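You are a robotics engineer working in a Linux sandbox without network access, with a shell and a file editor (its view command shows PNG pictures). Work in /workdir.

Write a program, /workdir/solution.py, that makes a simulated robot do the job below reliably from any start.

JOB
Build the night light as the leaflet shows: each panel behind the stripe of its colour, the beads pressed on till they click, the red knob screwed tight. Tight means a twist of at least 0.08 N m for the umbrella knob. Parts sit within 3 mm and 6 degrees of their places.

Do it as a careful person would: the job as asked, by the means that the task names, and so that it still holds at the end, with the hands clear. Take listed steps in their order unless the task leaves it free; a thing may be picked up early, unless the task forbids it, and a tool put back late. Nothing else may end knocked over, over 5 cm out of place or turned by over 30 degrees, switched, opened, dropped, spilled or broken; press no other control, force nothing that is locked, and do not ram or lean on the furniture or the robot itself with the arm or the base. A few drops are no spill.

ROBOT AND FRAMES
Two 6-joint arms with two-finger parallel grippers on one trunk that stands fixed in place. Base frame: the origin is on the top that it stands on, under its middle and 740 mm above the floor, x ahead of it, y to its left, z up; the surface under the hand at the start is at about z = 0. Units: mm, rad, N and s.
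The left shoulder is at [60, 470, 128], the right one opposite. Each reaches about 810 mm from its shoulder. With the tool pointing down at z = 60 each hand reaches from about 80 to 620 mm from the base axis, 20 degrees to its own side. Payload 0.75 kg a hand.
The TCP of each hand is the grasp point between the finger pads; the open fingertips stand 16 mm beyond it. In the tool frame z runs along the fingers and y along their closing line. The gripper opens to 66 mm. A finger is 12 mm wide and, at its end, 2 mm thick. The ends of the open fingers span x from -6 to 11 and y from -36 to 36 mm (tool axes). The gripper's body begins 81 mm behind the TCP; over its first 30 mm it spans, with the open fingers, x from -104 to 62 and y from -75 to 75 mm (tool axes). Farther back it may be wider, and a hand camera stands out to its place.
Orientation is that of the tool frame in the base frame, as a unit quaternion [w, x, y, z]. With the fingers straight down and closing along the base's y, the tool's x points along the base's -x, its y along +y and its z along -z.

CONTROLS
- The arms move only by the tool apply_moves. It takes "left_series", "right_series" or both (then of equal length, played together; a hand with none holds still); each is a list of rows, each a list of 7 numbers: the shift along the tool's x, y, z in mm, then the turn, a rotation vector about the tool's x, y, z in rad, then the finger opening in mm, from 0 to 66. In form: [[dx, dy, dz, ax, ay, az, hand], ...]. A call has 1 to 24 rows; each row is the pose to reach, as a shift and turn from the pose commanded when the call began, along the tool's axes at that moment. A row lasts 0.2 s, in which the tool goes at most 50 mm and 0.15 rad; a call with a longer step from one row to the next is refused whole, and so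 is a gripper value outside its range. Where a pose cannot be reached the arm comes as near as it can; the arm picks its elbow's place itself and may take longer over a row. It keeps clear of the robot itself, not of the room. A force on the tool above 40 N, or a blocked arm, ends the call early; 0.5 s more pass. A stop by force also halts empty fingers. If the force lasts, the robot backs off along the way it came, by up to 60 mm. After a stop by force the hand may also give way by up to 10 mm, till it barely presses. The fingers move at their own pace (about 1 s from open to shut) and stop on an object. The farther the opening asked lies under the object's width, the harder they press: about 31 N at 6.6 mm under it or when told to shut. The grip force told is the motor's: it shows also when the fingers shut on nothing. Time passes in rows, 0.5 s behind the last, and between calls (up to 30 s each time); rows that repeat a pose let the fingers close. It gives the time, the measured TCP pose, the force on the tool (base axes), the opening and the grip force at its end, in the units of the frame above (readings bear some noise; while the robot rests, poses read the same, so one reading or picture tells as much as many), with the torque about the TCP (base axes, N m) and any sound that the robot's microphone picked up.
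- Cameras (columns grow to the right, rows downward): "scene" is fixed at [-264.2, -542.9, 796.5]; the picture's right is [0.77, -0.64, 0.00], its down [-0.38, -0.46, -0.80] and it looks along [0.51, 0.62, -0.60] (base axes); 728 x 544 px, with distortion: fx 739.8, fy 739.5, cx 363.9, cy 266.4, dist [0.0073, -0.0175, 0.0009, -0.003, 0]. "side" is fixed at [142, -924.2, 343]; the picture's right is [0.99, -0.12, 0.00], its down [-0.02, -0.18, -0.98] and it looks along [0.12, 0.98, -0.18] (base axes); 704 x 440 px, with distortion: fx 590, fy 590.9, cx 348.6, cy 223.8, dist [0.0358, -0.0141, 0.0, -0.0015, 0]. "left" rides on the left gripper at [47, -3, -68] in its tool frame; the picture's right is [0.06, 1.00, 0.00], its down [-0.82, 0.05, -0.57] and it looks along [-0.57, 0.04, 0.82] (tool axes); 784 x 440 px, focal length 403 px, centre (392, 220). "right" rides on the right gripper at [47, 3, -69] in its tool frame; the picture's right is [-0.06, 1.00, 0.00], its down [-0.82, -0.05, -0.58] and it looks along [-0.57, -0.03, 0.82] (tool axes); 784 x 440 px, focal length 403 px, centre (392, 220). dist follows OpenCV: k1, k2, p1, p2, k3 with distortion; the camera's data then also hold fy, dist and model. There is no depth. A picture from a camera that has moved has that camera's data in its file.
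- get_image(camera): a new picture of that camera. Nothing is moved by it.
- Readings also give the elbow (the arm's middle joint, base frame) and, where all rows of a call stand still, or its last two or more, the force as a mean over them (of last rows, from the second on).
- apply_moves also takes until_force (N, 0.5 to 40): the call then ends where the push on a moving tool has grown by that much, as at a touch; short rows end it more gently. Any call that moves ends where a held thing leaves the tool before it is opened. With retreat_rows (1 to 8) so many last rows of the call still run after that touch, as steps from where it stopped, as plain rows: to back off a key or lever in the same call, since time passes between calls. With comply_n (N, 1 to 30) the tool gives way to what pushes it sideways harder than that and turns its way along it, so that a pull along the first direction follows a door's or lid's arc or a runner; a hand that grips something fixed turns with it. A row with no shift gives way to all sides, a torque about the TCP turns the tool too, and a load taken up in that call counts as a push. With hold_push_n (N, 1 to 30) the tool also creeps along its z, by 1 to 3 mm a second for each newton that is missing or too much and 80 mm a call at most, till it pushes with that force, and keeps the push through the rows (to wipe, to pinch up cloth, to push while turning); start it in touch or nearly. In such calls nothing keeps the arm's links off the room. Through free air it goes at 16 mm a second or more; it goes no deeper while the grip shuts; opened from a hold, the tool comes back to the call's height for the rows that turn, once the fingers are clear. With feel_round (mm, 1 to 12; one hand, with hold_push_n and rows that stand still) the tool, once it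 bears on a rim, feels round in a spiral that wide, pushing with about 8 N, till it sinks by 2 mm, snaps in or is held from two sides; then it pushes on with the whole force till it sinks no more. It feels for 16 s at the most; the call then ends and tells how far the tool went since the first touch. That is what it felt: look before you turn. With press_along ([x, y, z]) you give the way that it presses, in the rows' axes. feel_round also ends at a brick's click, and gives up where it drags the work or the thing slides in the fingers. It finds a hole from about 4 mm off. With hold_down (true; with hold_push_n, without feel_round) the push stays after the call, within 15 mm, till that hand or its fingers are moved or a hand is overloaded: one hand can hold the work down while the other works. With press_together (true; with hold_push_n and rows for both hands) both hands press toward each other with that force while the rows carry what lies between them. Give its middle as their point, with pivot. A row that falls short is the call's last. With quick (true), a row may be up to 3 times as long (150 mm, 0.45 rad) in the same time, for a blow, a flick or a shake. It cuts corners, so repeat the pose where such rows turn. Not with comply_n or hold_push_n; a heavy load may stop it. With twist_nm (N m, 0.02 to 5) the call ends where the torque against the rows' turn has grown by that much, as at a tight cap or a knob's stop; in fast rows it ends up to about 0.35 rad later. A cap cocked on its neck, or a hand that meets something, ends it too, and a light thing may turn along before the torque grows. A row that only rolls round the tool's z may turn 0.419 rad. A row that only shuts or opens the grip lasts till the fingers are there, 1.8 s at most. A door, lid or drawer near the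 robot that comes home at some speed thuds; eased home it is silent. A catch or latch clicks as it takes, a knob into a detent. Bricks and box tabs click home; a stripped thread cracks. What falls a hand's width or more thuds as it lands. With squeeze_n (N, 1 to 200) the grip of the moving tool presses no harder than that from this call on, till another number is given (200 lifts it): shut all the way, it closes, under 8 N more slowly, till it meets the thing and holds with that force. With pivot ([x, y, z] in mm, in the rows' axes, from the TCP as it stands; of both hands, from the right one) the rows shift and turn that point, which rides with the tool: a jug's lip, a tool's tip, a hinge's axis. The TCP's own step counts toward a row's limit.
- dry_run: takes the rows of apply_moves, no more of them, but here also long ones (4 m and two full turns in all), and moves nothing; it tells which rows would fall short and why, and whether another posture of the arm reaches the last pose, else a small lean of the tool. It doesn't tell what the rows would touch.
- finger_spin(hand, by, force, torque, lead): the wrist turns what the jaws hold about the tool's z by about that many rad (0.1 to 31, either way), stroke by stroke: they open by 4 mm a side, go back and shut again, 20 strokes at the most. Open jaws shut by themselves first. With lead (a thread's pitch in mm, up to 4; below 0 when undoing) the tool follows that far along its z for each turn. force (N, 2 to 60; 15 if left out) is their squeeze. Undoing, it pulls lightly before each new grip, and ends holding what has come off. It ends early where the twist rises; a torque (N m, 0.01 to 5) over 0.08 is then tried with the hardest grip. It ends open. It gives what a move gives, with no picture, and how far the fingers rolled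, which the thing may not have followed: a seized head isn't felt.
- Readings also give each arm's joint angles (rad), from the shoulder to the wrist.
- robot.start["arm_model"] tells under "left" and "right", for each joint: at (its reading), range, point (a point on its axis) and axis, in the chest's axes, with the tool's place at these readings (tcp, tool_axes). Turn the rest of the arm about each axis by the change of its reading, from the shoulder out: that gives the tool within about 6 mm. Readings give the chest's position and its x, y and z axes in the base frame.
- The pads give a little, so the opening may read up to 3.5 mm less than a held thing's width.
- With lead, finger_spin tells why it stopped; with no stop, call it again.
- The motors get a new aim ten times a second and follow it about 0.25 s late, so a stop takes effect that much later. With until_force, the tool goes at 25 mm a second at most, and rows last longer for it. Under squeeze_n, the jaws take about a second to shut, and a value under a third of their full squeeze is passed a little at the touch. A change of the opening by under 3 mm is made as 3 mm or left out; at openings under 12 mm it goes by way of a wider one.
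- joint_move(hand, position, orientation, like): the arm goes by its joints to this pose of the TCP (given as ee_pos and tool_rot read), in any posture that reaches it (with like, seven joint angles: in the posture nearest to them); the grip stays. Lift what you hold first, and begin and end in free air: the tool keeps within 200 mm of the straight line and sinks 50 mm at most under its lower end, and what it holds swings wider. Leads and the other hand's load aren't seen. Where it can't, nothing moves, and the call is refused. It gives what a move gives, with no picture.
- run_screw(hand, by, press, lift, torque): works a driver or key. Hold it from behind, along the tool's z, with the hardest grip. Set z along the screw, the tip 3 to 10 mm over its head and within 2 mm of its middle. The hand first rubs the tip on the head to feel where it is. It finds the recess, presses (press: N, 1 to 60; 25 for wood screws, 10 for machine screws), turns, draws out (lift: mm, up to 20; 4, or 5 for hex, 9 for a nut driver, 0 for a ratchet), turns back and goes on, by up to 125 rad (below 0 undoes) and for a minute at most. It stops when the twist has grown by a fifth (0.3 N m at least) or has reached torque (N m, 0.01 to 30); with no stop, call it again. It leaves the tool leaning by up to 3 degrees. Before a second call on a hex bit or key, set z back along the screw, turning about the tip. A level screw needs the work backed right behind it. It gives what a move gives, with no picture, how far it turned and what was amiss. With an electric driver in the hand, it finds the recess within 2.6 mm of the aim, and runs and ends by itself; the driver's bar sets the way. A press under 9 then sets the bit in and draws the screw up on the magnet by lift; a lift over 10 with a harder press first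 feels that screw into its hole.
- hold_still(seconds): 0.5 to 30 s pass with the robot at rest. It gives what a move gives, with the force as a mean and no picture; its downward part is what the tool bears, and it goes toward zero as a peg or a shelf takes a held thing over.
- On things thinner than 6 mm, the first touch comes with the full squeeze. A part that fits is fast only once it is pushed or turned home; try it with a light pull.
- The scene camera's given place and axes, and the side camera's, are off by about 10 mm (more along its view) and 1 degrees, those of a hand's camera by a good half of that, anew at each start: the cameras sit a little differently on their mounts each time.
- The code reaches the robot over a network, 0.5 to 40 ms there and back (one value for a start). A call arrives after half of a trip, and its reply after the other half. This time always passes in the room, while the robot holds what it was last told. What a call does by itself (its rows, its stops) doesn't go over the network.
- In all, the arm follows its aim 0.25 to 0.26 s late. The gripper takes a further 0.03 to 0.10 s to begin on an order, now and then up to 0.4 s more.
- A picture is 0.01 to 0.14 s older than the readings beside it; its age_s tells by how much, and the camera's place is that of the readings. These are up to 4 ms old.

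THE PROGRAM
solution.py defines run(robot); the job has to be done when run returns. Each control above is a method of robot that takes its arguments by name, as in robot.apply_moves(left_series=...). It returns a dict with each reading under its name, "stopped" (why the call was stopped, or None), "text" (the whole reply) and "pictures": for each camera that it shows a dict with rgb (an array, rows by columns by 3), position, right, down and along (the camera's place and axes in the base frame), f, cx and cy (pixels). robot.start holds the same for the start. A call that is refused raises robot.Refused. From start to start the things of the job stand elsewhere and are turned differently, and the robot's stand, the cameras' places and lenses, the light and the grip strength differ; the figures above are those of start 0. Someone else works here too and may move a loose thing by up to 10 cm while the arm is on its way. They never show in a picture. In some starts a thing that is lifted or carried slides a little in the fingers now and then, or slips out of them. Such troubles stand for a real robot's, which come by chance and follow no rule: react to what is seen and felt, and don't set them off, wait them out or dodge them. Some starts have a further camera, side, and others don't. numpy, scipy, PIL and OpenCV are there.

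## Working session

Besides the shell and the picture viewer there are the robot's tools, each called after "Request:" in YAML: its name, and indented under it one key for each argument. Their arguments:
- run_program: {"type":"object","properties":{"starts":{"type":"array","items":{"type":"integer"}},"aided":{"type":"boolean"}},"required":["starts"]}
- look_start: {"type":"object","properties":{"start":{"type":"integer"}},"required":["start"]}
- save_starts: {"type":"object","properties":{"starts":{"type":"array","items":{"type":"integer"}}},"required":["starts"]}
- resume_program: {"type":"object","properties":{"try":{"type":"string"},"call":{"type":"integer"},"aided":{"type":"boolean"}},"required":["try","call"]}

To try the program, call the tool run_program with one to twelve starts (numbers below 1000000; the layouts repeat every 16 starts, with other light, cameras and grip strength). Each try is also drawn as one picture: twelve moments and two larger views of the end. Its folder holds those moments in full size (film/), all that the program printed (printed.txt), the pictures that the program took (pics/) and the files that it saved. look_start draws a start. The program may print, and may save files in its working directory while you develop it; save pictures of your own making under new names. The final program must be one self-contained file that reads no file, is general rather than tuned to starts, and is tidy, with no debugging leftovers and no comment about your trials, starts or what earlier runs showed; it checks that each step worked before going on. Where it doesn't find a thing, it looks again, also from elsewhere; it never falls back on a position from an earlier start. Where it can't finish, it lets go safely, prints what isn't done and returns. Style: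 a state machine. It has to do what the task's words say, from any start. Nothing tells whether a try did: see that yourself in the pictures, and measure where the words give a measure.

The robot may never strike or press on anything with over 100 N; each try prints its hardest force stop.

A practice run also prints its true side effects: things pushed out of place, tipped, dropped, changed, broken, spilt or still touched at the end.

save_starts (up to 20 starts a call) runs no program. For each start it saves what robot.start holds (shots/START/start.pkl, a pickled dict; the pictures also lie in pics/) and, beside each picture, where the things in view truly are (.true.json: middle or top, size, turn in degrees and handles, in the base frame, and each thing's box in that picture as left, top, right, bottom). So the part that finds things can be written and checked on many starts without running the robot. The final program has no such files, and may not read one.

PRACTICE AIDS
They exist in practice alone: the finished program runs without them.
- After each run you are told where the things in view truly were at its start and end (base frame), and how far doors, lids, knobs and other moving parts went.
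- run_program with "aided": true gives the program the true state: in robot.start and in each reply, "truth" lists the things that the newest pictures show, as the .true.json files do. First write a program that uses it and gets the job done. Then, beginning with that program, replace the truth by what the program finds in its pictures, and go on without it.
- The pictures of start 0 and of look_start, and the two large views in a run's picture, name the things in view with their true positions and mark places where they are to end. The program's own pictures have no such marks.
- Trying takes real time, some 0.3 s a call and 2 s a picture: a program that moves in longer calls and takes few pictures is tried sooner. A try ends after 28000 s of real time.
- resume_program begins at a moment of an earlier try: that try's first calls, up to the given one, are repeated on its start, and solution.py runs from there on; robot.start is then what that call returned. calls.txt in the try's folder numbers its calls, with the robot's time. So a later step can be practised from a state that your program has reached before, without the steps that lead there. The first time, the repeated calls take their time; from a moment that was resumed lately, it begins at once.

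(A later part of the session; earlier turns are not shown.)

```bash
cd /workdir; cat src/70_job.py
```

```text
# --------------------------------------------------------------------- job

TIGHT = 0.2     # N m: well over the twist asked for, and far from stripping the thread
ALL_ROUND = np.arange(24) * 15 * DEG
MOST_TROUBLES, MOST_STEPS = 10, 100     # with one part, before the job is given up


def leaning(yaw, tilt):
    """The pads' frame with the camera looking toward yaw and the fingers leant by tilt, away from it."""
    return hand_pose(0, yaw, rot(Z * yaw) @ Y * -tilt)


def heed(stopped):
    """Treat a stopped move as a trouble."""
    if stopped:
        raise Trouble(f'the move was stopped ({stopped})')


def back_off(kind):
    """How far the hand draws back till its fingertips are well above a part."""
    return max(kind.top - kind.pinch[2] + 14, 55 - kind.pinch[2])


class Job:
    """The state machine: each state does one step and returns the next state."""

    def __init__(self, robot):
        self.robot = robot
        self.arm = Arm(robot, 'left')
        self.bench = None
        self.todo = list(LEAFLET)
        self.part = None            # the part being worked on
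        self.grasp = None           # where the hand is to take it, or to have it in its seat
        self.held = None            # its pose in the hand, while it is held
        self.turn = np.eye(4)       # which way round it goes into its seat
        self.shunned = []           # poses of the hand that led to trouble
        self.tries = self.troubles = self.steps = 0

    def step(self, state):
        """Run a state and return the next: recover after a trouble, give up after too many."""
        self.steps += 1
        try:
            after = state()
        except (Trouble, self.robot.Refused, np.linalg.LinAlgError, cv2.error) as trouble:
            print(f'{self.kind.name if self.todo else "end"}, {state.__name__}: {trouble}')
            self.troubles += 2 if 'force' in str(trouble) else 1
            after = None if state == self.give_up else self.recover
        spent = self.troubles >= MOST_TROUBLES or self.steps >= MOST_STEPS
        return self.give_up if after and spent and after != self.advance else after

    @property
    def kind(self):
        return self.todo[0][0]

    @property
    def load(self):
        return [] if self.held is None else [Body(self.kind.shape, self.arm.hand @ self.held)]

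    @property
    def wide(self):
        return min(self.kind.width + 19, OPEN)

    @property
    def gripping(self):
        return self.held is not None and self.arm.gap > self.kind.width - 3.6

    @property
    def held_straight(self):
        return -self.held[2, 2] > np.cos(5 * DEG)

    @property
    def seat(self):
        """Where the part is aimed: at its seat, and after two misses at one side of it after another."""
        aside = rot(Z * self.tries * 120 * DEG) @ X * self.kind.leeway * (self.tries > 1)
        return shifted(self.bench.seat(*self.todo[0]), aside)

    # Getting about.

    def space(self, opening=0):
        load = None if self.held is None else Body(self.kind.shape, self.held)
        return Space(self.arm, self.bench.bodies(), max(self.arm.gap, opening), load)

    def move(self, *goals, **how):
        heed(self.arm.move(*goals, **how))

    def travel(self, goal, opening=None):
        """Go to a pose by a way that keeps clear of all that is known."""
        way = self.space(opening or 0).route(goal)
        if way is None:
            raise Trouble('there is no free way')
        heed(self.arm.follow(way, opening=opening))
        with contextlib.suppress(self.robot.Refused):
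            self.arm.jump(goal)

    def get_clear(self, least):
        """Draw the hand away till there is room round it: straight up with a part, else along the fingers."""
        arm, space = self.arm, self.space()
        ways = [arm.backed(arm.hand, by) if self.held is None else arm.eased(shifted(arm.hand, Z * by))
                for by in least + np.arange(0, 120, 8)]
        self.move(next((way for way in ways if space.clearance(way) >= 6), ways[0]), stride=12)

    def look_from(self, lookouts, most):
        """Pictures from so many of the lookouts, skipping those that cannot be reached."""
        space = self.space(OPEN)
        for lookout in itertools.islice((hand for hand in lookouts if space.clearance(hand) >= 10), most):
            self.travel(lookout, OPEN)
            yield self.arm.look()

    def best_hand(self, options, part, back, opening, marks=None):
        """Of (pose of the hand, cost, tag) the one that is free, handy and lets the camera see the marks."""
        arm, bodies = self.arm, self.bench.bodies(part)
        space, spin = Space(arm, bodies, opening), arm.polar(arm.hand)[5]
        best = None
        for hand, cost, tag in sorted(options, key=lambda option: option[1]):
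            if best and cost >= best[0]:
                break
            if not space.clearance(hand):
                continue
            way = [hand, arm.backed(hand, back / 2), arm.backed(hand, back)]
            clearance = min(10, *map(space.clearance, way))
            if clearance:
                own, elbow = arm.polar(hand)[5], min(arm.posture(stop)[2] for stop in way)
                cost += 10 / clearance - 1 + 0.15 * abs(own - spin) + 0.1 * own ** 2 + 5 * max(0.95 - elbow, 0)
                cost += 1.5 * sum(stretch(hand, other) < 50 for other in self.shunned)
                cost += 0 if marks is None else 5 * (1 - share_in_sight(way[1], marks, bodies))
                if not best or cost < best[0]:
                    best = cost, hand, tag
        return best

    def plan_grasp(self, part):
        """The best way to take a part as (cost, pose of the hand, part); None if there is none."""
        kind = part.kind
        options = []
        for yaw, tilt in itertools.product(kind.flats if len(kind.flats) else ALL_ROUND, span(kind.tilt, 10 * DEG)):
            pinch = rot(Z * yaw) @ kind.pinch
            cost = 4 * np.tan(abs(tilt)) + (kind is ROOF) * np.cos(2 * yaw) ** 2
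            options.append((part.pose @ pose(pinch) @ leaning(yaw, tilt) @ inv(PADS), cost, part))
        marks = carry(part.pose, kind.shape.skin[::9] * [1, 1, 0.8] + 4 * Z)
        return self.best_hand(options, part, back_off(kind), self.wide, marks)

    # The part in the hand.

    def hand_at(self, height):
        """Where the hand has the part that high over its seat."""
        return shifted(self.seat, Z * height) @ self.turn @ inv(self.held)

    def off_seat(self):
        """How far the part in the hand is from its seat."""
        return carry(self.arm.hand, self.held[:3, 3]) - self.seat[:3, 3]

    def check_load(self, view):
        """See how the part lies in the fingers now."""
        if not self.gripping:
            raise Trouble('the part is not in the fingers')
        bodies = [Body(shape, inv(view.hand) @ frame) for shape, frame in self.bench.bodies()]
        before, self.held = self.held, locate_held(view.seen_from(view.hand), self.kind.shape, self.held, bodies).pose
        if stretch(before, self.held) > 8:
            self.grasp = None
            raise Trouble('the part has shifted in the fingers')

    def sight_seat(self):
        """Look at the part in the fingers and at its seat."""
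        view = self.arm.look()
        self.check_load(view)
        self.bench.review(view, *self.todo[0], self.load)

    def lower_to(self, height):
        """Lower the part till it is that high over its seat; tells whether it got there."""
        for push in (0, 7):
            self.arm.move(self.hand_at(height), stride=4, push=push)
            self.part.fast = self.kind is BEAD and 'snap' in self.arm.sounds
            if self.part.fast:
                return True
            self.sight_seat()
            short = self.off_seat()[2] - max(height, self.kind.perch)
            if short < 1:
                break
        return short < (1.5 if self.kind is KNOB else 2.5) and norm(self.off_seat()[:2]) < 5

    def hand_over(self, slot=None):
        """The part is to stay where the hand has it now."""
        part = self.part
        part.pose, self.held, self.tries = self.arm.hand @ self.held, None, 0
        part.slot, part.level = slot, part.kind.rest if slot is None else PLATE_TOP + part.kind.level + part.kind.perch

    def let_go(self, slot=None):
        """Ease off, open the fingers and draw them back."""
        self.move(self.arm.hand)
        self.hand_over(slot)
        self.arm.grip(self.wide)
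        self.move(self.arm.backed(self.arm.hand, back_off(self.kind)), stride=14)

    def ways_round(self):
        """The turns about its axis that leave the part as good as it was."""
        free = self.kind is KNOB or not self.kind.period
        yaws = ALL_ROUND if free else np.arange(0, 2 * np.pi - 0.01, self.kind.period)
        return [upright((0, 0, 0), yaw) for yaw in yaws]

    def knob_height(self):
        """See how high the knob stands over its seat; None if it is not to be seen on the stud."""
        knob, seat = self.part, self.bench.seat(KNOB, 0)
        halfway = shifted(seat, Z * KNOB.perch / 2)
        found = locate([self.arm.look()], KNOB, halfway, 3.6, self.bench.bodies(knob), rise=4.8)
        if found.share < 0.5:
            return None
        knob.pose, knob.level = found.pose, found.pose[2, 3]
        return knob.level - seat[2, 3]

    def tamp(self, bead):
        """Bear down on a bead with the shut fingertips, harder and harder, till it clicks."""
        arm = self.arm

        def over(yaw):
            return hand_pose(carry(bead.pose, Z * BEAD.top), yaw) @ inv(TIPS)

        options = [(over(yaw), 0, yaw) for yaw in ALL_ROUND]
        best = self.best_hand(options, bead, 25, 0, carry(bead.pose, ring(8, 9, 8)))
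        if not best:
            raise Trouble('the bead cannot be reached')
        self.travel(shifted(best[1], Z * 25), 0)
        self.bench.refit([arm.look()], bead)
        hand = over(best[2])
        for _ in range(3):
            self.move(shifted(hand, Z * 8), shifted(hand, Z * 2.5), stride=5)
            if norm(arm.hand[:2, 3] - hand[:2, 3]) < 1.2:
                break
        arm.sounds.clear()
        for push in (4, 14, 19, 24, 29):
            stopped = arm.move(hand, push=push)
            bead.fast = 'snap' in arm.sounds
            if stopped or bead.fast or arm.hand[2, 3] < hand[2, 3] - 4:
                break
        self.move(shifted(hand, Z * 28), stride=8)

    # The states.

    def start(self):
        """Calibrate the arm on the base, and look the table over."""
        park(Arm(self.robot, 'right'))
        plate, views = calibrate(self.arm)
        self.bench = Bench(plate, self.arm.shoulder)
        for lookout in lookouts(self.arm)[1:7][::-1]:
            self.move(lookout)
            views.append(self.arm.look())
        for kind in (POST, *PANELS, LIGHT, ROOF, KNOB, BEAD):
            self.bench.discover(views, kind)
        return self.choose

    def choose(self):
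        """Pick the handiest part of the kind that comes next; first one that sits badly in the seat."""
        parts = [part for part in self.bench.waiting(self.kind) if part.pose is not None]
        if not parts:
            return self.seek
        parts = [part for part in parts if part.level != self.kind.rest] or parts
        plans = [plan for plan in map(self.plan_grasp, parts) if plan]
        if not plans:
            for part in parts:
                part.lose(part.pose)
            raise Trouble('the part cannot be reached')
        _, self.grasp, self.part = min(plans, key=lambda plan: plan[0])
        return self.approach

    def seek(self):
        """Look for the part where it was last, then all over the table."""
        arm, views = self.arm, []
        near = [self.look_from(around(arm.hand, hint * [1, 1, 0], 280), 2) for hint in self.bench.hints(self.kind)]
        far = sorted(lookouts(arm), key=lambda hand: stretch(hand, arm.hand))
        for view in itertools.chain(*near, self.look_from(far, len(far))):
            views.append(view)
            self.bench.discover(views, self.kind)
            if any(part.pose is not None for part in self.bench.waiting(self.kind)):
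                return self.choose
        self.troubles += 3
        raise Trouble('the part is nowhere to be seen')

    def approach(self):
        """Go over the part and see whether it is still there."""
        part, before = self.part, self.part.pose
        self.travel(self.arm.backed(self.grasp, back_off(self.kind)), self.wide)
        view = self.arm.look()
        found = locate([view], self.kind, before, 4, self.bench.bodies(part), known=True)
        if found.share < 0.5:
            part.lose(before)
            self.bench.discover([view], self.kind, part.last)
            return self.choose
        part.pose = found.pose
        self.bench.follow(view)
        self.grasp = found.pose @ inv(before) @ self.grasp
        if part.pose is None or not Space(self.arm, self.bench.bodies(part), self.wide).clearance(self.grasp):
            return self.choose
        return self.take

    def take(self):
        """Put the fingers round the part, shut them, lift it and see that it came along."""
        part, arm = self.part, self.arm
        relative = inv(part.pose) @ self.grasp
        self.move(arm.backed(self.grasp, 8), stride=20)
        if self.bench.refit([arm.look()], part) < 0.4:
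            part.lose(part.pose)
            raise Trouble('the part is not between the fingers')
        for _ in range(2):
            goal = arm.backed(part.pose @ relative, 1)
            self.move(goal, stride=4)
            if norm(arm.hand[:3, 3] - goal[:3, 3]) < 1.5:
                break
        self.bench.refit([arm.look()], part)
        arm.grip(0)
        view = arm.look()
        held = inv(view.hand) @ part.pose
        self.held = shifted(held, -Y * held[1, 3])
        self.bench.vacate(part)
        arm.sounds.clear()
        self.check_load(view)
        self.get_clear(22)
        self.check_load(arm.look())
        return self.bring

    def bring(self):
        """Choose which way round the part goes in, and carry it over its seat."""
        kind, options, self.tries = self.kind, [], 0
        hover = kind.entry + 14 + (PIN_TOP - POST_TOP) * (kind in PANELS)
        for self.turn in self.ways_round():
            if self.arm.posture(self.hand_at(hover)) is not None:
                options.append((self.hand_at(kind.perch), 0, self.turn))
        marks = carry(self.seat, ring(kind.radius, 3, 12))
        best = self.best_hand(options, None, back_off(kind), self.wide, marks)
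        if not best or (kind is KNOB and not self.held_straight):
            self.troubles += 1
            return self.set_down
        _, self.grasp, self.turn = best
        self.travel(self.hand_at(hover))
        self.sight_seat()
        return self.line_up

    def set_down(self):
        """Stand the part on a free place from which it can be taken afresh."""
        arm, kind, space = self.arm, self.kind, self.space()
        options = []
        for place in self.bench.free_places(kind):
            if again := self.plan_grasp(Part(kind, place)):
                cost = 3 * again[0] + abs(arm.polar(place)[0] - 400) / 50
                stands = [place @ turn for turn in self.ways_round()]
                options += [(shifted(stand, Z * 2) @ inv(self.held), cost, stand) for stand in stands]
        options = [option for option in options if kind.rack or space.margin(option[0]) >= 6]
        best = self.best_hand(options, None, back_off(kind), self.wide)
        if not best:
            raise Trouble('there is no place to put the part down')
        self.travel(arm.backed(best[1], 25))
        self.check_load(arm.look())
        self.move(shifted(best[2], -Z) @ inv(self.held), stride=4)
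        self.let_go()
        return self.choose

    def line_up(self):
        """Bring the part just over its seat."""
        entry = self.kind.entry
        for _ in range(4):
            self.move(self.hand_at(entry + 8), stride=6)
            self.move(self.hand_at(entry + 2.5), stride=3)
            self.sight_seat()
            if norm(self.off_seat()[:2]) < self.kind.leeway:
                break
        return self.insert

    def insert(self):
        """Lower the part by stages; where it sticks, lift it and line it up again."""
        kind = self.kind
        heights = {max(kind.entry - depth, kind.perch - 1) for depth in (4, 10, 20, 50, 100)}
        for height in sorted(heights, reverse=True):
            if not (self.part.fast or self.lower_to(height)):
                self.tries += 1
                if self.tries > 4:
                    raise Trouble('the part does not go in')
                self.move(shifted(self.arm.hand, Z * (kind.entry + 8 - self.off_seat()[2])), stride=8)
                return self.line_up
        if kind is KNOB and self.held_straight:
            self.hand_over(0)
            return self.screw
        self.let_go(self.todo[0][1])
        return self.inspect

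    def inspect(self):
        """See that the part stayed in its seat when it was let go; in doubt, look from other sides too."""
        part, kind = self.part, self.kind
        sides = self.look_from(around(self.arm.hand, carry(part.pose, Z * 0.8 * kind.top), 200), 3)
        for view in itertools.chain([self.arm.look()], sides):
            self.bench.review(view, *self.todo[0])
            seat = upright(self.bench.seat(*self.todo[0])[:3, 3] + Z * kind.perch, yaw_of(part.pose))
            found = locate_over(view, kind, seat, self.bench.bodies(part))
            off = found.pose[:3, 3] - seat[:3, 3]
            sits = found.share > 0.5 and norm(off[:2]) < 2.5 and abs(off[2]) < 3 and lean_of(found.pose) < 4 * DEG
            if kind in PANELS and self.bench.splayed(view, part):
                break
            if sits or part.fast:
                part.pose = found.pose if sits else seat
                return {BEAD: self.press, KNOB: self.regrip}.get(kind, self.advance)
        if found.share < 0.5:
            part.lose(seat)
            raise Trouble('the part is not in its seat')
        part.pose, part.level, part.slot = found.pose, found.pose[2, 3], None
        raise Trouble('the part does not sit right')

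    def press(self):
        """Press a bead that sits on its pin, unless it has clicked already."""
        bead = self.part
        bead.fast = bead.fast or 'snap' in self.arm.sounds
        if not bead.fast and self.tries < 3:
            self.tries += 1
            self.tamp(bead)
            if not bead.fast:
                return self.inspect
        bead.level = PLATE_TOP + BEAD.level
        return self.advance

    def regrip(self):
        """Put the open fingers round the knob from straight above."""
        arm, knob = self.arm, self.part

        def round_it():
            hands = [hand_pose(carry(knob.pose, Z * 22), yaw_of(knob.pose) + flat) for flat in KNOB.flats]
            return min(hands, key=lambda hand: abs(arm.polar(hand)[5]))

        if norm(arm.hand[:3, 3] - round_it()[:3, 3]) > 15:
            self.travel(shifted(round_it(), Z * 35), self.wide)
            if self.knob_height() is None:
                knob.lose(knob.pose)
                raise Trouble('the knob is not on the stud')
        self.move(shifted(round_it(), Z * 8), stride=10)
        arm.jump(shifted(round_it(), Z * 6))
        self.move(round_it(), stride=3)
        return self.screw

    def screw(self):
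        """Give the knob a few turns; it is done when it is tight and down on the roof."""
        arm = self.arm
        self.tries += 1
        if self.tries > 16:
            print('The knob does not get tight.')
            return self.give_up
        self.part.fast = True
        tight, height = arm.spin(3, TIGHT), self.knob_height()
        if height is None:
            raise Trouble('the knob is not to be seen between the fingers')
        if tight and height < 2:
            arm.jump(shifted(arm.hand, Z * 6))
            self.get_clear(35)
            return self.advance
        if tight:
            arm.spin(-1, 2 * TIGHT)
            self.knob_height()
        return self.regrip

    def advance(self):
        """Go on to the leaflet's next part."""
        self.todo.pop(0)
        self.part, self.grasp, self.shunned = None, None, []
        self.troubles = self.steps = 0
        return self.choose if self.todo else self.finish

    def finish(self):
        """Press once more on any bead that did not click, and take the hand away."""
        beads = [self.bench.fitted(BEAD, slot) for slot in range(4)]
        for bead in beads:
            if not bead.fast:
                self.tamp(bead)
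        self.travel(lookouts(self.arm)[8], OPEN)
        print('The night light is built.' if all(bead.fast for bead in beads) else 'Not done: a bead did not click.')
        return None

    def recover(self):
        """Get the hand clear, then go on from what it still holds."""
        arm, part = self.arm, self.part
        if self.bench is None:
            return self.start
        if self.grasp is not None:
            self.shunned.append(self.grasp)
        if self.held is not None:
            arm.grip(0)
            if not self.gripping:
                part.lose(arm.hand)
                self.held = None
        self.get_clear(25)
        if self.held is not None:
            self.check_load(arm.look())
            return self.bring
        if not self.todo:
            return self.finish
        if part and part.slot is not None:
            return self.regrip if part.kind is KNOB and part.fast else self.inspect
        if part and part.pose is not None and part.level == part.kind.rest:
            part.lose(part.pose)
        return self.choose

    def give_up(self):
        """Put down what the hand holds, on a free place or else where it is, and take the hand away."""
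        print('Not done:', ', '.join(kind.name for kind, _ in self.todo) or 'a bead may not have clicked')
        if self.held is not None:
            with contextlib.suppress(Trouble, self.robot.Refused):
                self.set_down()
        if self.held is not None:
            space, hand = self.space(), self.arm.hand
            while space.clearance(shifted(hand, -Z * 3)):
                hand = shifted(hand, -Z * 3)
            self.arm.move(hand, stride=10)
            self.let_go()
        if self.bench is not None:
            self.get_clear(40)
        return None


def run(robot):
    job = Job(robot)
    state = job.start
    while state:
        state = job.step(state)
```

```bash
cd /workdir; cat src/60_bench.py src/55_setup.py src/50_planning.py
```

```text
# ------------------------------------------------------------------- bench

@dataclasses.dataclass(eq=False)
class Part:
    """One of the things that go into the night light."""

    kind: Kind
    pose: np.ndarray = None     # None while its place is not known, or it is in the hand
    level: float = 0.0          # the height at which it rests
    slot: int = None            # which of its kind's places in the night light it has got
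    last: np.ndarray = None     # where it was when it was lost from sight
    fast: bool = False          # whether it has clicked on or been screwed on, and must not be lifted

    def lose(self, place):
        self.pose, self.slot, self.fast, self.last = None, None, False, place[:3, 3]

    @property
    def body(self):
        return Body(self.kind.shape, self.pose)


# The leaflet's order: each part with the corner or side that it goes to.
LEAFLET = [(LIGHT, 0), *((POST, k) for k in range(4)), *zip(PANELS, range(4)), (ROOF, 0),
           *((BEAD, k) for k in range(4)), (KNOB, 0)]
# Beyond this corner, from the base, stands the leaflet, whose drawings are not to be taken for parts.
LEAFLET_CORNER = (215, -130)


class Bench:
    """What is known of the things on the table."""

    def __init__(self, plate, shoulder):
        self.plate = plate
        self.parts = [Part(kind) for kind, _ in LEAFLET]
        self.fixtures = [Body(TRUNK, np.eye(4)), Body(ARM_FOOT, upright((*shoulder[:2], 0))), Body(JIG, plate)]
        self.vacant = []            # kinds and the poses from which they were taken
        places = grid(np.arange(0, 760, 4), np.arange(-300, 800, 4))
        leaflet = (places - plate[:2, 3] > LEAFLET_CORNER).all(1)
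        self.places = places[(norm(places - shoulder[:2]) < 790) & ~leaflet]

    def bodies(self, *but):
        return self.fixtures + [part.body for part in self.parts if part.pose is not None and part not in but]

    def waiting(self, kind):
        return [part for part in self.parts if part.kind is kind and part.slot is None]

    def fitted(self, kind, slot=0):
        return next(part for part in self.parts if part.kind is kind and part.slot == slot % 4)

    def discover(self, views, kind, near=None):
        """Give places to the waiting parts of a kind that have none."""
        lost = [part for part in self.waiting(kind) if part.pose is None]
        places = self.places if near is None else self.places[norm(self.places - near[:2]) < 170]
        places = places[np.abs(carry(inv(self.plate), np.c_[places, places[:, 0]])[:, :2]).max(1) > 70]
        for guess, _ in itertools.islice(candidates(views, kind, places), 2 * len(lost) + 4) if lost else ():
            taken = [part.pose[:2, 3] for part in self.parts if part.pose is not None]
            if taken and norm(np.array(taken) - guess[:2, 3]).min() < 13:
                continue
            found = locate(views, kind, guess, 10, self.bodies())
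            if found.share > 0.55 and found.count > 25:
                part = lost.pop()
                part.pose, part.level = found.pose, kind.rest
                if kind.rack:
                    self.fixtures.append(Body(kind.rack, found.pose))
                if not lost:
                    return

    def vacate(self, part):
        if part.level == part.kind.rest:
            self.vacant.append((part.kind, upright(part.pose[:3, 3], yaw_of(part.pose))))
        part.lose(part.pose)

    def free_places(self, kind):
        """Where a part of this kind may be stood: in its rack, or where a loose part was taken from."""
        return [place for other, place in self.vacant if other.rack is kind.rack]

    def hints(self, kind):
        """Places near which to look first for a part that has none."""
        racks = [frame[:3, 3] for shape, frame in self.fixtures if shape is kind.rack]
        lasts = [part.last for part in self.waiting(kind) if part.last is not None]
        return lasts + [np.mean(racks, 0)] if racks else lasts

    def follow(self, view):
        """Note which loose parts this picture shows to be gone from their places, and which lost ones it shows."""
        for part in self.parts:
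            if part.slot is None and part.pose is not None and not part.kind.rack:
                points, colour, _ = part.kind.signs[0]
                points = carry(part.pose, points)
                points = points[view.sees(points, self.bodies(part))]
                if len(points) > 3 and view.sample(view.colours[colour], view.project(points[None])).mean() < 60:
                    part.lose(part.pose)
        for kind in (LIGHT, ROOF, KNOB, BEAD):
            self.discover([view], kind, view.hand[:3, 3])

    def anchors(self, kind, slot):
        """The fitted parts that hold this one; none if the base does."""
        if kind in PANELS:
            return [self.fitted(POST, slot - 1), self.fitted(POST, slot)]
        if kind is ROOF:
            return [self.fitted(POST, k) for k in range(4)]
        return [self.fitted(ROOF)] if kind in (BEAD, KNOB) else []

    def seat(self, kind, slot):
        """The pose in which a part is to end."""
        side, anchors = self.plate @ upright((0, 0, 0), slot * QUARTER), self.anchors(kind, slot)
        if kind is LIGHT:
            return shifted(side, -Z * POCKET_DEPTH)
        if kind is POST:
            return side @ pose((CORNER, CORNER, 0))
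        if kind is KNOB:
            return upright(carry(anchors[0].pose, Z * BOSS_TOP))
        if kind is BEAD:
            turn = QUARTER * round((yaw_of(side) - yaw_of(anchors[0].pose)) / QUARTER)
            return upright(carry(anchors[0].pose, rot(Z * turn) @ (CORNER, CORNER, ROOF_THICKNESS)))
        tops = np.array([carry(post.pose, Z * POST_TOP) for post in anchors])
        if kind is ROOF:
            yaw = np.angle(np.sum((tops[:, 0] + 1j * tops[:, 1]) * np.exp(-1j * (np.arange(4) + 0.5) * QUARTER)))
            return upright(tops.mean(0), yaw)
        along = tops[1] - tops[0]
        return upright(tops.mean(0) - Z * POST_TOP, np.arctan2(along[1], along[0]))

    def review(self, view, kind, slot, load=()):
        """Bring all that is built up to date from what holds a part, if enough of that shows."""
        anchors = self.anchors(kind, slot)
        if kind in (BEAD, KNOB):
            frame, level, shape = anchors[0].pose, PLATE_TOP + ROOF.level, ROOF.shape
        else:
            frame, level = self.plate, PLATE_TOP
            shape = joined([Body(PLATE, np.eye(4))] + [Body(POST.shape, inv(frame) @ post.pose) for post in anchors])
        others = [*self.bodies(*anchors), *load]
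        start = upright((*frame[:2, 3], level), yaw_of(frame))
        start = search([view], shape, start, twist_grid(x=(2.4, 0.6), y=(2.4, 0.6)), 1.5, others)
        found = fit([view], shape, start, [1.5, 1.5, 0.8, 0.004, 0.004, 0.006], others, (5, 3, 2, 1.5))
        if found.share < 0.55 or found.count < 30:
            return
        change = twist(untwist(found.pose @ inv(frame)))
        self.plate = change @ self.plate
        for part in self.parts:
            if part.slot is not None:
                part.pose = change @ part.pose

    def splayed(self, view, panel):
        """Whether a panel has missed a groove and wedged its two posts apart."""
        tops = []
        for post in self.anchors(panel.kind, panel.slot):
            others = self.bodies(post)
            start = search([view], POST.shape, post.pose, twist_grid(rx=(0.16, 0.008), ry=(0.16, 0.008)), 1.5, others)
            found = fit([view], POST.shape, start, [0.7, 0.7, 0.5, 0.03, 0.03, 0.02], others, (5, 3, 2, 1.5))
            tops.append(carry(found.pose if found.share > 0.65 and found.count > 80 else post.pose, Z * POST_TOP))
        return norm(tops[1] - tops[0]) > 2 * CORNER + 4

    def refit(self, views, part):
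        """Bring the pose of a standing part up to date; returns the share of its edges that showed."""
        leans = lean_of(part.pose) > 2 * DEG
        start = part.pose if leans else upright((*part.pose[:2, 3], part.level), yaw_of(part.pose))
        spread = [1.2, 1.2, 0.7, 0.004, 0.004, 0.02 * bool(part.kind.period)]
        found = fit(views, part.kind.shape, start, spread, self.bodies(part), (8, 4, 2.5, 1.5))
        if found.share > 0.45 and found.count > 25:
            part.pose = found.pose
        return found.share


# ------------------------------------------------------------------- setup

# Poses from which the table is looked over: radius, bearing, height, outward lean, spin (mm, degrees).
LOOKOUTS = [(270, -31, 250, 0, -49), (380, -20, 220, -20, -150), (380, -65, 280, -20, -150), (460, -65, 280, 0, -45),
            (460, -65, 240, -10, 30), (460, -50, 260, 0, 120), (300, -80, 280, 0, 150), (300, -70, 230, 0, -165),
            (320, -30, 220, 0, 30), (330, -55, 240, 0, -100)]
# Views of the base that move every joint: yaw, two tilts (degrees) and distance.
TOUR = [(-150, -25, 20, 230), (-150, 25, 0, 270), (-120, 25, -20, 330), (-30, -25, -20, 330), (30, -25, 20, 270),
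        (60, -25, -20, 330), (30, 25, -20, 270), (-30, 25, -20, 330), (-30, 25, 20, 230)]


def lookouts(arm):
    return [arm.from_polar((radius, bearing * DEG, z, 0, lean * DEG, spin * DEG))
            for radius, bearing, z, lean, spin in LOOKOUTS]


def park(arm):
    """Take an idle arm over to its own side."""
    side = np.sign(arm.shoulder[1])
    if arm.hand[1, 3] * side < 300:
        arm.jump(hand_pose((380, 440 * side, 240)))


def calibrate(arm):
    """Find the base, and learn from views of it where the hand truly is.

    Returns the base's pose and the pictures taken.
    """
    views, sightings = [], []

    def sight(view, guess, reach):
        found = sight_plate(view, guess, reach)
        views.append(view)
        if found.share > 0.7 and found.count > 200:
            sightings.append((view, found._replace(pose=inv(view.camera) @ found.pose)))
        return upright((*found.pose[:2, 3], PLATE_TOP), yaw_of(found.pose))

    def solve(plate):
        return arm.calibration.solve([(arm.angles_at(view), found) for view, found in sightings], plate)

    for lookout in lookouts(arm):
        arm.jump(lookout)
        view = mask_dark_fingers(arm.look())
        plate = sight(view, spot_plate(view), 9)
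        if sightings:
            break
    else:
        raise Trouble('the base is nowhere to be seen')
    for yaw, roll, pitch, distance in TOUR:
        plate, _ = solve(plate)
        hand = aimed(plate[:3, 3], yaw * DEG, np.array([roll, pitch]) * DEG, distance)
        if arm.posture(hand) is not None:
            arm.move(hand)
            sight(mask_dark_fingers(arm.look()), plate, 24)
    first = arm.mounts[0]
    mount = first @ twist(np.mean([untwist(inv(first) @ mount) for mount in arm.mounts], 0))
    arm.calibration = Calibration(arm.chain, mount)
    plate, misfits = solve(plate)
    while misfits.max() > 4 and len(sightings) > 5:
        del sightings[misfits.argmax()]
        plate, misfits = solve(plate)
    if len(sightings) < 5 or misfits.max() > 4:
        raise Trouble('the views of the base do not agree')

    for view in views:
        view.camera, view.usable[:] = arm.calibration.mount, True
    fingers = fit(views[1::2], finger_outline(arm.gap), np.eye(4), [0, 0, 0, 0, 0, 0.05], reaches=(12, 8, 4, 2, 1.5))
    fingers = fit(views[1::2], finger_outline(arm.gap), fingers.pose, [1, 1, 1, 0, 0, 0.05], reaches=(3, 2, 1.5))
    arm.calibration.fingers = fingers.pose
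    return plate, [arm.place_view(view, arm.angles_at(view)) for view in views]


# ---------------------------------------------------------------- planning

class Space:
    """The free room for the hand, and what it carries, among some bodies."""

    CELL, ORIGIN, SIZE = 2.0, np.array([-300, -500]), (600, 620)
    MARGINS = (1, 3, 6, 10, 16)
    FLOORS = (1, 1, 1, 20, 48)      # the wide margins also keep clear of loose parts that are not known
    STRIDES = {0: 3, 1: 4, 3: 6, 6: 11, 10: 20, 16: 36}     # mm a row, by the margin that is kept

    def __init__(self, arm, bodies, opening, load=None):
        self.arm = arm
        heights = np.full(self.SIZE, -99, np.float32)
        solids = [carry(frame, solid) for shape, frame in bodies for solid in shape.solids]
        for solid in sorted(solids, key=lambda corners: corners[:, 2].max()):
            cv2.fillConvexPoly(heights, cv2.convexHull(self.cells(solid)[:, ::-1].copy()), solid[:, 2].max())
        discs = [cv2.getStructuringElement(cv2.MORPH_ELLIPSE, (margin | 1,) * 2) for margin in self.MARGINS]
        self.levels = np.array([np.maximum(cv2.dilate(heights, disc) + margin, floor)
                                for disc, margin, floor in zip(discs, self.MARGINS, self.FLOORS)])
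        moving = fingers_at(np.eye(4), opening) + ([load] if load else [])
        self.points = np.vstack([PALM] + [carry(frame, shape.skin) for shape, frame in moving])

    def cells(self, points):
        cells = ((points[:, :2] - self.ORIGIN) / self.CELL).round()
        return np.clip(cells, 0, np.array(self.SIZE) - 1).astype(np.int32)

    def margin(self, hand):
        """The widest of the margins that the hand keeps there; 0 if it touches."""
        points = carry(hand, self.points)
        x, y = self.cells(points).T
        return (0, *self.MARGINS)[(points[:, 2] > self.levels[:, x, y]).all(1).sum()]

    def clearance(self, hand):
        """The margin kept there; 0 also if the arm cannot get there."""
        margin = self.margin(hand)
        return margin if margin and self.arm.posture(hand) is not None else 0

    def stops(self, start, goal):
        """Postures worth going through: behind, over and between two poses."""
        arm = self.arm
        first, last = arm.polar(start), arm.polar(goal)
        places = [arm.polar(hand @ pose(-Z * by)) for hand in (start, goal) for by in (30, 70)]
        for end in (first, last):
            places += [end + [out, 0, up, 0, 0, 0] for out, up in grid([0, 50, -50], [25, 60, 110, 170])]
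        for share, height in grid([0.3, 0.7], [200, 260]):
            places.append(first + share * (last - first))
            places[-1][2] = height
        hands = [arm.eased(arm.from_polar(place), (12, -12, 25, -25)) for place in places]
        return [arm.posture(hand) for hand in hands if self.clearance(hand)]

    def leg(self, first, last, ends):
        """The poses, their spacing and their margins on turning the joints evenly; None if the hand would touch."""
        count = int(norm((last - first) * [450, 400, 300, 150, 150, 80]) / 9) + 1
        before, steps = self.arm.calibration.hand(first), []
        for angles in np.linspace(first, last, count + 1)[1:]:
            hand = self.arm.calibration.hand(angles)
            margin = self.margin(hand) if self.arm.allows(angles) else 0
            if not margin and min(stretch(hand, end) for end in ends) > 12:
                return None
            steps.append((hand, stretch(before, hand), margin))
            before = hand
        return steps

    def route(self, goal):
        """Poses a row apart that lead to the goal, keeping wide margins where they can; None if there is no way."""
        arm = self.arm
        if arm.posture(goal) is None:
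            return None
        postures = [arm.angles, arm.posture(goal), *self.stops(arm.hand, goal)]
        hands = [arm.calibration.hand(angles) for angles in postures]
        ways, queue, order = {0: (0.0, [])}, [], itertools.count()

        def offer(cost, stop, source, steps=None):
            heapq.heappush(queue, (cost + stretch(hands[stop], goal), next(order), cost, stop, source, steps))

        reached = 0
        while reached != 1:
            for stop in set(range(len(hands))) - set(ways) if reached is not None else ():
                offer(ways[reached][0] + stretch(hands[reached], hands[stop]) + 15, stop, reached)
            if not queue:
                return None
            *_, cost, stop, source, steps = heapq.heappop(queue)
            reached = None
            if stop in ways:
                continue
            if steps:
                ways[stop], reached = (cost, ways[source][1] + steps), stop
            elif steps := self.leg(postures[source], postures[stop], hands[:2]):
                risk = sum(length * (36 / self.STRIDES[margin]) ** 1.6 for _, length, margin in steps)
                offer(ways[source][0] + risk + 15, stop, source, steps)
        return self.paced(ways[1][1])

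    def paced(self, steps):
        """Thin the steps out to rows, slowly where there is little room and toward the end."""
        margins = [margin for *_, margin in steps] + [6]
        rows, due, before = [], 0.0, self.arm.hand
        for k, (hand, length, _) in enumerate(steps):
            turn = norm(untwist(inv(before) @ hand)[3:])
            share = max(length / self.STRIDES[min(margins[max(k - 2, 0):k + 4])], turn / 0.13)
            if due and due + share > 1:
                rows, due = rows + [before], 0.0
            due, before = due + share, hand
        return rows + [before]


def share_in_sight(hand, points, bodies):
    """How many of the points no body would hide from the hand's camera."""
    eye, hidden = carry(hand, CAMERA_PLACE), np.zeros(len(points), bool)
    for shape, frame in bodies:
        hidden |= shape.hides(carry(inv(frame), eye), carry(inv(frame), points))
    return 1 - hidden.mean()


def around(hand, target, distance):
    """Poses that look at the target from all sides, first those across the hand's present view."""
    turns = np.array([90, -90, 0, 45, -45, 135, -135, 180]) * DEG
    return [aimed(target, yaw_of(hand) + turn, (0, -15 * DEG), distance) for turn in turns]


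def aimed(target, yaw, tilt, distance):
    """The pose of the hand from which its camera has the target well in the picture."""
    hand = hand_pose(0, yaw, rot(Z * yaw) @ np.r_[tilt, 0])
    return shifted(hand, target - carry(hand, CAMERA_PLACE + distance * rot(Y * -21 * DEG) @ Z))
```

```bash
cd /workdir; cat src/47_motion.py src/45_calibration.py src/40_arm.py
```

```text
class Friction:
    """How far each soft joint trails its command, learned from the moves made so far."""

    def __init__(self):
        usual = [[0, 0, 3, 0], [-2.6, -2, 1.7, 1.75], [-9.2, 0, 7.6, 0.3],
                 [0, -1.2, 3.6, 0.15], [1, -0.7, 4, 0.1], [1, 0, 3.6, 0]]
        self.values = np.array(usual) / 1000
        self.doubt = np.tile(np.diag([1.5, 0.4, 1, 0.2]) ** 2 / 1e6, (6, 1, 1))

    @staticmethod
    def terms(torque, ways):
        return np.c_[np.ones(6), torque, ways, ways * np.abs(torque)]

    def lag(self, torque, ways):
        return (self.terms(torque, ways) * self.values).sum(1)

    def learn(self, torque, ways, lag, moved):
        for joint, terms in enumerate(self.terms(torque, ways)):
            surprise = lag[joint] - terms @ self.values[joint]
            if moved[joint] and abs(surprise) < 0.02:
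                pull = self.doubt[joint] @ terms
                gain = pull / (terms @ pull + 0.002 ** 2)
                self.values[joint] += gain * surprise
                self.doubt[joint] += np.diag([0.15, 0, 0.1, 0]) ** 2 / 1e6 - np.outer(gain, pull)


class Trouble(Exception):
    """A step did not go as it should."""


class Arm:
    """One arm, moved and read in true coordinates."""

    WALL_GAP = 113.0
    GIVE = np.array([2.4, 2.4, 2.4, 12, 12, 12]) / 1000     # of each joint, rad per N m

    def __init__(self, robot, side):
        start = robot.start
        self.robot, self.side = robot, side
        chest = pose(start['chest position'], np.array(start['chest axes']).T)
        self.chain = Chain(start['arm_model'][side], chest)
        self.shoulder = self.chain.points[1]
        self.friction = Friction()
        self.reply = start
        self.mounts = [inv(self.told_pose()) @ camera_pose(start['pictures'][side])]
        self.calibration = Calibration(self.chain, self.mounts[0])
        self.opening = OPEN
        self.command = None
        self.sounds = []
        self.take(start)

    # What the arm tells.

    def reading(self, name):
        return np.array(self.reply[f'{self.side}_{name}'], float)

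    def told_pose(self):
        return pose(self.reading('ee_pos'), Rotation.from_quat(np.roll(self.reading('tool_rot'), -1)).as_matrix())

    def take(self, reply):
        """Note the readings of a reply."""
        self.reply = reply
        rough = self.reading('joint angles')[JOINTS]
        exact = self.chain.solve(self.told_pose(), rough)
        self.angles = rough if exact is None else exact
        self.gap = float(self.reading('finger_gap'))
        self.listen(reply)
        if 'commanded pose is now the measured' in reply['text']:
            self.command = self.told_pose()

    def listen(self, reply):
        self.sounds += re.findall('snap|pop|crack|thud', str(reply.get('heard')))

    @property
    def hand(self):
        return self.calibration.hand(self.angles)

    def angles_at(self, view):
        angles = self.chain.solve(view.told @ inv(self.calibration.told_mount), self.angles)
        return self.angles if angles is None else angles

    def look(self):
        """A picture of the hand's camera, placed where it truly was."""
        reply = self.robot.get_image(camera=self.side)
        self.listen(reply)
        view = View(reply['pictures'][self.side])
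        self.mounts.append(inv(self.told_pose()) @ view.told)
        self.angles = self.angles_at(view)
        return self.place_view(view, self.angles)

    def place_view(self, view, angles):
        view.hand = self.calibration.hand(angles)
        view.camera = self.calibration.camera(angles)
        view.blockers = fingers_at(view.hand, self.gap)
        return view

    # Where the arm can go.

    def polar(self, hand):
        """A hand's pose as seen from the shoulder: radius, bearing, height, tilt and spin."""
        dx, dy = hand[:2, 3] - self.shoulder[:2]
        bearing = np.arctan2(dy, dx)
        turn = rot(-Z * bearing) @ hand[:3, :3] @ hand_pose(0)[:3, :3]
        tilt = unit(np.cross(Z, turn[:, 2])) * lean_of(turn)
        return np.r_[np.hypot(dx, dy), bearing, hand[2, 3], tilt[:2], yaw_of(rot(-tilt) @ turn)]

    def from_polar(self, values):
        radius, bearing, z, roll, pitch, spin = values
        return upright((*self.shoulder[:2], 0), bearing) @ hand_pose((radius, 0, z), spin, (roll, pitch, 0))

    def allows(self, angles):
        """Whether the joints are within their ranges, and the arm is clear of the wall beside it."""
        low, high = self.chain.limits
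        swing = angles[0] * np.sign(self.shoulder[1])
        heel = (300 * np.sin(-angles[1]) + 20) * np.sin(swing) + 35 * np.cos(swing)
        return (low + 0.04 < angles).all() and (angles < high - 0.04).all() and angles[2] > 0.5 and heel < self.WALL_GAP

    def posture(self, hand):
        """The joint angles for a pose, or None if the arm cannot get there."""
        _, bearing, *_, spin = self.polar(hand)
        angles = self.calibration.angles(hand, np.array([-bearing, 0.2, 1.8, 0, 1.1, spin]))
        return angles if angles is not None and self.allows(angles) else None

    def eased(self, hand, leans=(4, -4, 8, -8, 14, -14)):
        """The pose, leant in or out by so many degrees if the arm cannot get there otherwise."""
        options = (self.from_polar(self.polar(hand) + [0, 0, 0, 0, lean * DEG, 0]) for lean in (0, *leans))
        return next((option for option in options if self.posture(option) is not None), hand)

    def backed(self, hand, by):
        return self.eased(hand @ pose(-Z * by))

    def way_to(self, start, goal, stride):
        """Poses from start to goal, a row apart, slower toward the end."""
        first, last = self.polar(start), self.polar(goal)
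        change = last - first
        length = norm(change[:3] * [1, max(first[0], last[0]), 1])
        turn = norm(np.r_[change[3:5], max(abs(change[5]), abs(change[5] + change[1]))])
        count = int(np.ceil(max(length / stride, turn / 0.13, 1)))
        stops = np.arange(1, count + 1) / count
        if length / count > 12 or turn / count > 0.05:
            stops = np.r_[stops[:-1], 1 - 0.3 / count, 1]
        return [self.from_polar(first + stop * (last - first)) for stop in stops]

    # Moving.

    def jump(self, goal):
        """Go by the joints; afterwards the commanded pose is known exactly."""
        angles = self.posture(goal)
        if angles is None:
            raise Trouble('a pose is out of reach')
        ways = np.sign(angles - self.angles)
        command = self.chain.forward(angles + self.friction.lag(self.chain.weight(angles), ways))
        quaternion = np.roll(Rotation.from_matrix(command[:3, :3]).as_quat(), 1)
        reply = self.robot.joint_move(hand=self.side, position=command[:3, 3].tolist(),
                                      orientation=quaternion.tolist(), like=np.insert(angles, 2, 0).tolist())
        self.command = command
        self.take(reply)

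    def play(self, commands):
        """Send commanded poses as rows; returns why the call was stopped, if it was."""
        for first in range(0, len(commands), 24):
            lot = commands[first:first + 24]
            rows = [[*untwist(inv(self.command) @ command).tolist(), float(self.opening)] for command in lot]
            reply = self.robot.apply_moves(**{f'{self.side}_series': rows})
            self.command = lot[-1]
            self.take(reply)
            if reply['stopped']:
                return reply['stopped']
        return None

    def move(self, *goals, stride=36.0, **how):
        starts = [self.hand, *goals]
        return self.follow(*[self.way_to(start, goal, stride) for start, goal in zip(starts, goals)], **how)

    def follow(self, *paths, opening=None, push=0.0):
        """Go along the paths with the joints' sag and friction made up for, bearing down with push N."""
        self.opening = self.opening if opening is None else opening
        commands, angles = [], self.angles
        for path in paths:
            for hand in path:
                ahead = self.calibration.angles(hand, angles)
                if ahead is None:
                    raise Trouble('a move leads out of reach')
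                strain = self.GIVE * self.chain.torques(ahead, -Z * push)
                ways = np.clip((ahead + strain - angles) * len(path) / 0.0008, -1, 1)
                lag = self.friction.lag(self.chain.weight(ahead), ways) + strain
                commands += self.rows_to(commands[-1] if commands else self.command, self.chain.forward(ahead + lag))
                angles = ahead
        before = self.angles
        stopped = self.play(commands)
        if not (stopped or push):
            moved = (self.angles - before) * ways > 0.004
            self.friction.learn(self.chain.weight(angles), ways, angles + lag - self.angles, moved)
        return stopped

    @staticmethod
    def rows_to(start, end):
        step = untwist(inv(start) @ end)
        count = int(max(norm(step[:3]) / 49, norm(step[3:]) / 0.147)) + 1
        return [start @ twist(step * (k + 1) / count) for k in range(count)]

    def grip(self, opening):
        self.opening = opening
        self.play([self.command])

    def spin(self, turns, torque):
        """Turn what stands between the fingers along its thread; tells whether the twist rose to torque."""
        self.take(self.robot.finger_spin(hand=self.side, by=2 * np.pi * turns, force=15, torque=torque,
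                                         lead=float(np.copysign(PITCH, turns))))
        self.command, self.opening = self.told_pose(), min(self.gap, OPEN)
        return 'torque asked' in str(self.reply['stopped'])


class Calibration:
    """What the motors' readings miss: joint offsets, the camera's seat, the table's slope."""

    SPREAD = np.r_[[0.03] * 6, [7.0] * 3, [0.015] * 3, 4.0, 0.012, 0.012, 30.0, 30.0, 0.2]

    def __init__(self, chain, mount):
        self.chain, self.told_mount = chain, mount
        self.fingers = np.eye(4)
        self.take(np.zeros(15))

    def take(self, values):
        self.offsets = values[:6].copy()
        self.mount = self.told_mount @ twist(values[6:12])
        self.world = pose(Z * values[12], (values[13], values[14], 0))

    def hand(self, angles):
        return self.world @ self.chain.forward(angles + self.offsets) @ self.fingers

    def camera(self, angles):
        return self.world @ self.chain.forward(angles + self.offsets) @ self.mount

    def angles(self, hand, near):
        angles = self.chain.solve(inv(self.world) @ hand @ inv(self.fingers), near + self.offsets)
        return None if angles is None else angles - self.offsets

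    def solve(self, sightings, plate):
        """Fit everything to sightings of the plate: (joint angles, its Fit in the camera).

        Returns the plate's pose and each sighting's misfit in standard deviations.
        """
        scales = []
        for _, seen in sightings:
            to_camera = adjoint(seen.pose)
            doubt = to_camera @ np.linalg.inv(seen.information) @ to_camera.T
            doubt += np.diag([0.15] * 3 + [0.0004] * 3) ** 2
            scales.append(np.linalg.cholesky(np.linalg.inv(doubt)).T)

        def plate_at(values):
            return upright((*(plate[:2, 3] + values[15:17]), PLATE_TOP), yaw_of(plate) + values[17])

        def errors(scaled):
            values = scaled * self.SPREAD
            self.take(values)
            back = inv(plate_at(values))
            rows = [scale @ untwist(seen.pose @ back @ self.camera(angles))
                    for (angles, seen), scale in zip(sightings, scales)]
            return np.r_[np.concatenate(rows), scaled]

        scaled = np.zeros(len(self.SPREAD))
        for _ in range(4):
            now = errors(scaled)
            slopes = np.array([(errors(scaled + step) - now) / 0.01 for step in np.eye(len(scaled)) * 0.01])
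            scaled -= np.linalg.lstsq(slopes.T, now, rcond=None)[0]
        misfits = errors(scaled)[:-len(scaled)].reshape(-1, 6)
        return plate_at(scaled * self.SPREAD), np.sqrt((misfits ** 2).mean(1))


# --------------------------------------------------------------------- arm

JOINTS = [0, 1, 3, 4, 5, 6]


class Chain:
    """The six turning joints of an arm, as the robot describes them."""

    def __init__(self, model, chest):
        self.zero = np.array(model['at'])[JOINTS]
        self.limits = np.array(model['range'])[JOINTS].T
        self.points = carry(chest, np.array(model['point'])[JOINTS])
        self.axes = unit(np.array(model['axis'])[JOINTS]) @ chest[:3, :3].T
        u, _, v = np.linalg.svd(np.array(model['tool_axes']).T)
        self.tool = chest @ pose(model['tcp'], u @ v)

    def links(self, angles):
        """The tool's pose and each joint's point and axis."""
        frame, points, axes = np.eye(4), [], []
        for point, axis, angle in zip(self.points, self.axes, angles - self.zero):
            points.append(carry(frame, point))
            axes.append(frame[:3, :3] @ axis)
            turn = rot(axis * angle)
            frame = frame @ pose(point - turn @ point, turn)
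        return frame @ self.tool, np.array(points), np.array(axes)

    def forward(self, angles):
        return self.links(angles)[0]

    def solve(self, goal, angles):
        """The joint angles for goal, starting from angles; None if there are none nearby."""
        for _ in range(30):
            frame, points, axes = self.links(angles)
            turn = untwist(goal @ inv(frame))[3:]
            error = np.r_[goal[:3, 3] - frame[:3, 3], turn * 200]
            if norm(error) < 0.003:
                return angles
            slopes = np.c_[np.cross(axes, frame[:3, 3] - points), axes * 200].T
            step = np.linalg.solve(slopes.T @ slopes + np.eye(6), slopes.T @ error)
            angles = angles + step * min(1, 0.4 / np.abs(step).max())
        return None

    def torques(self, angles, force):
        """The torque at each joint (N m) that makes the tool push with a force."""
        frame, points, axes = self.links(angles)
        return np.cross(axes, frame[:3, 3] - points) @ force / 1000

    def weight(self, angles):
        """Roughly the torque of the arm's own weight at each joint (N m)."""
        frame, points, axes = self.links(angles)
        ends = [points[1], points[2], points[4], frame[:3, 3]]
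        torque = np.zeros(6)
        for k, count in enumerate((2, 4, 6)):
            levers = ((ends[k] + ends[k + 1]) / 2 - points[:count]) / 1000
            torque[:count] += (axes[:count] * np.cross(levers, -8.6 * Z)).sum(1)
        return torque
```

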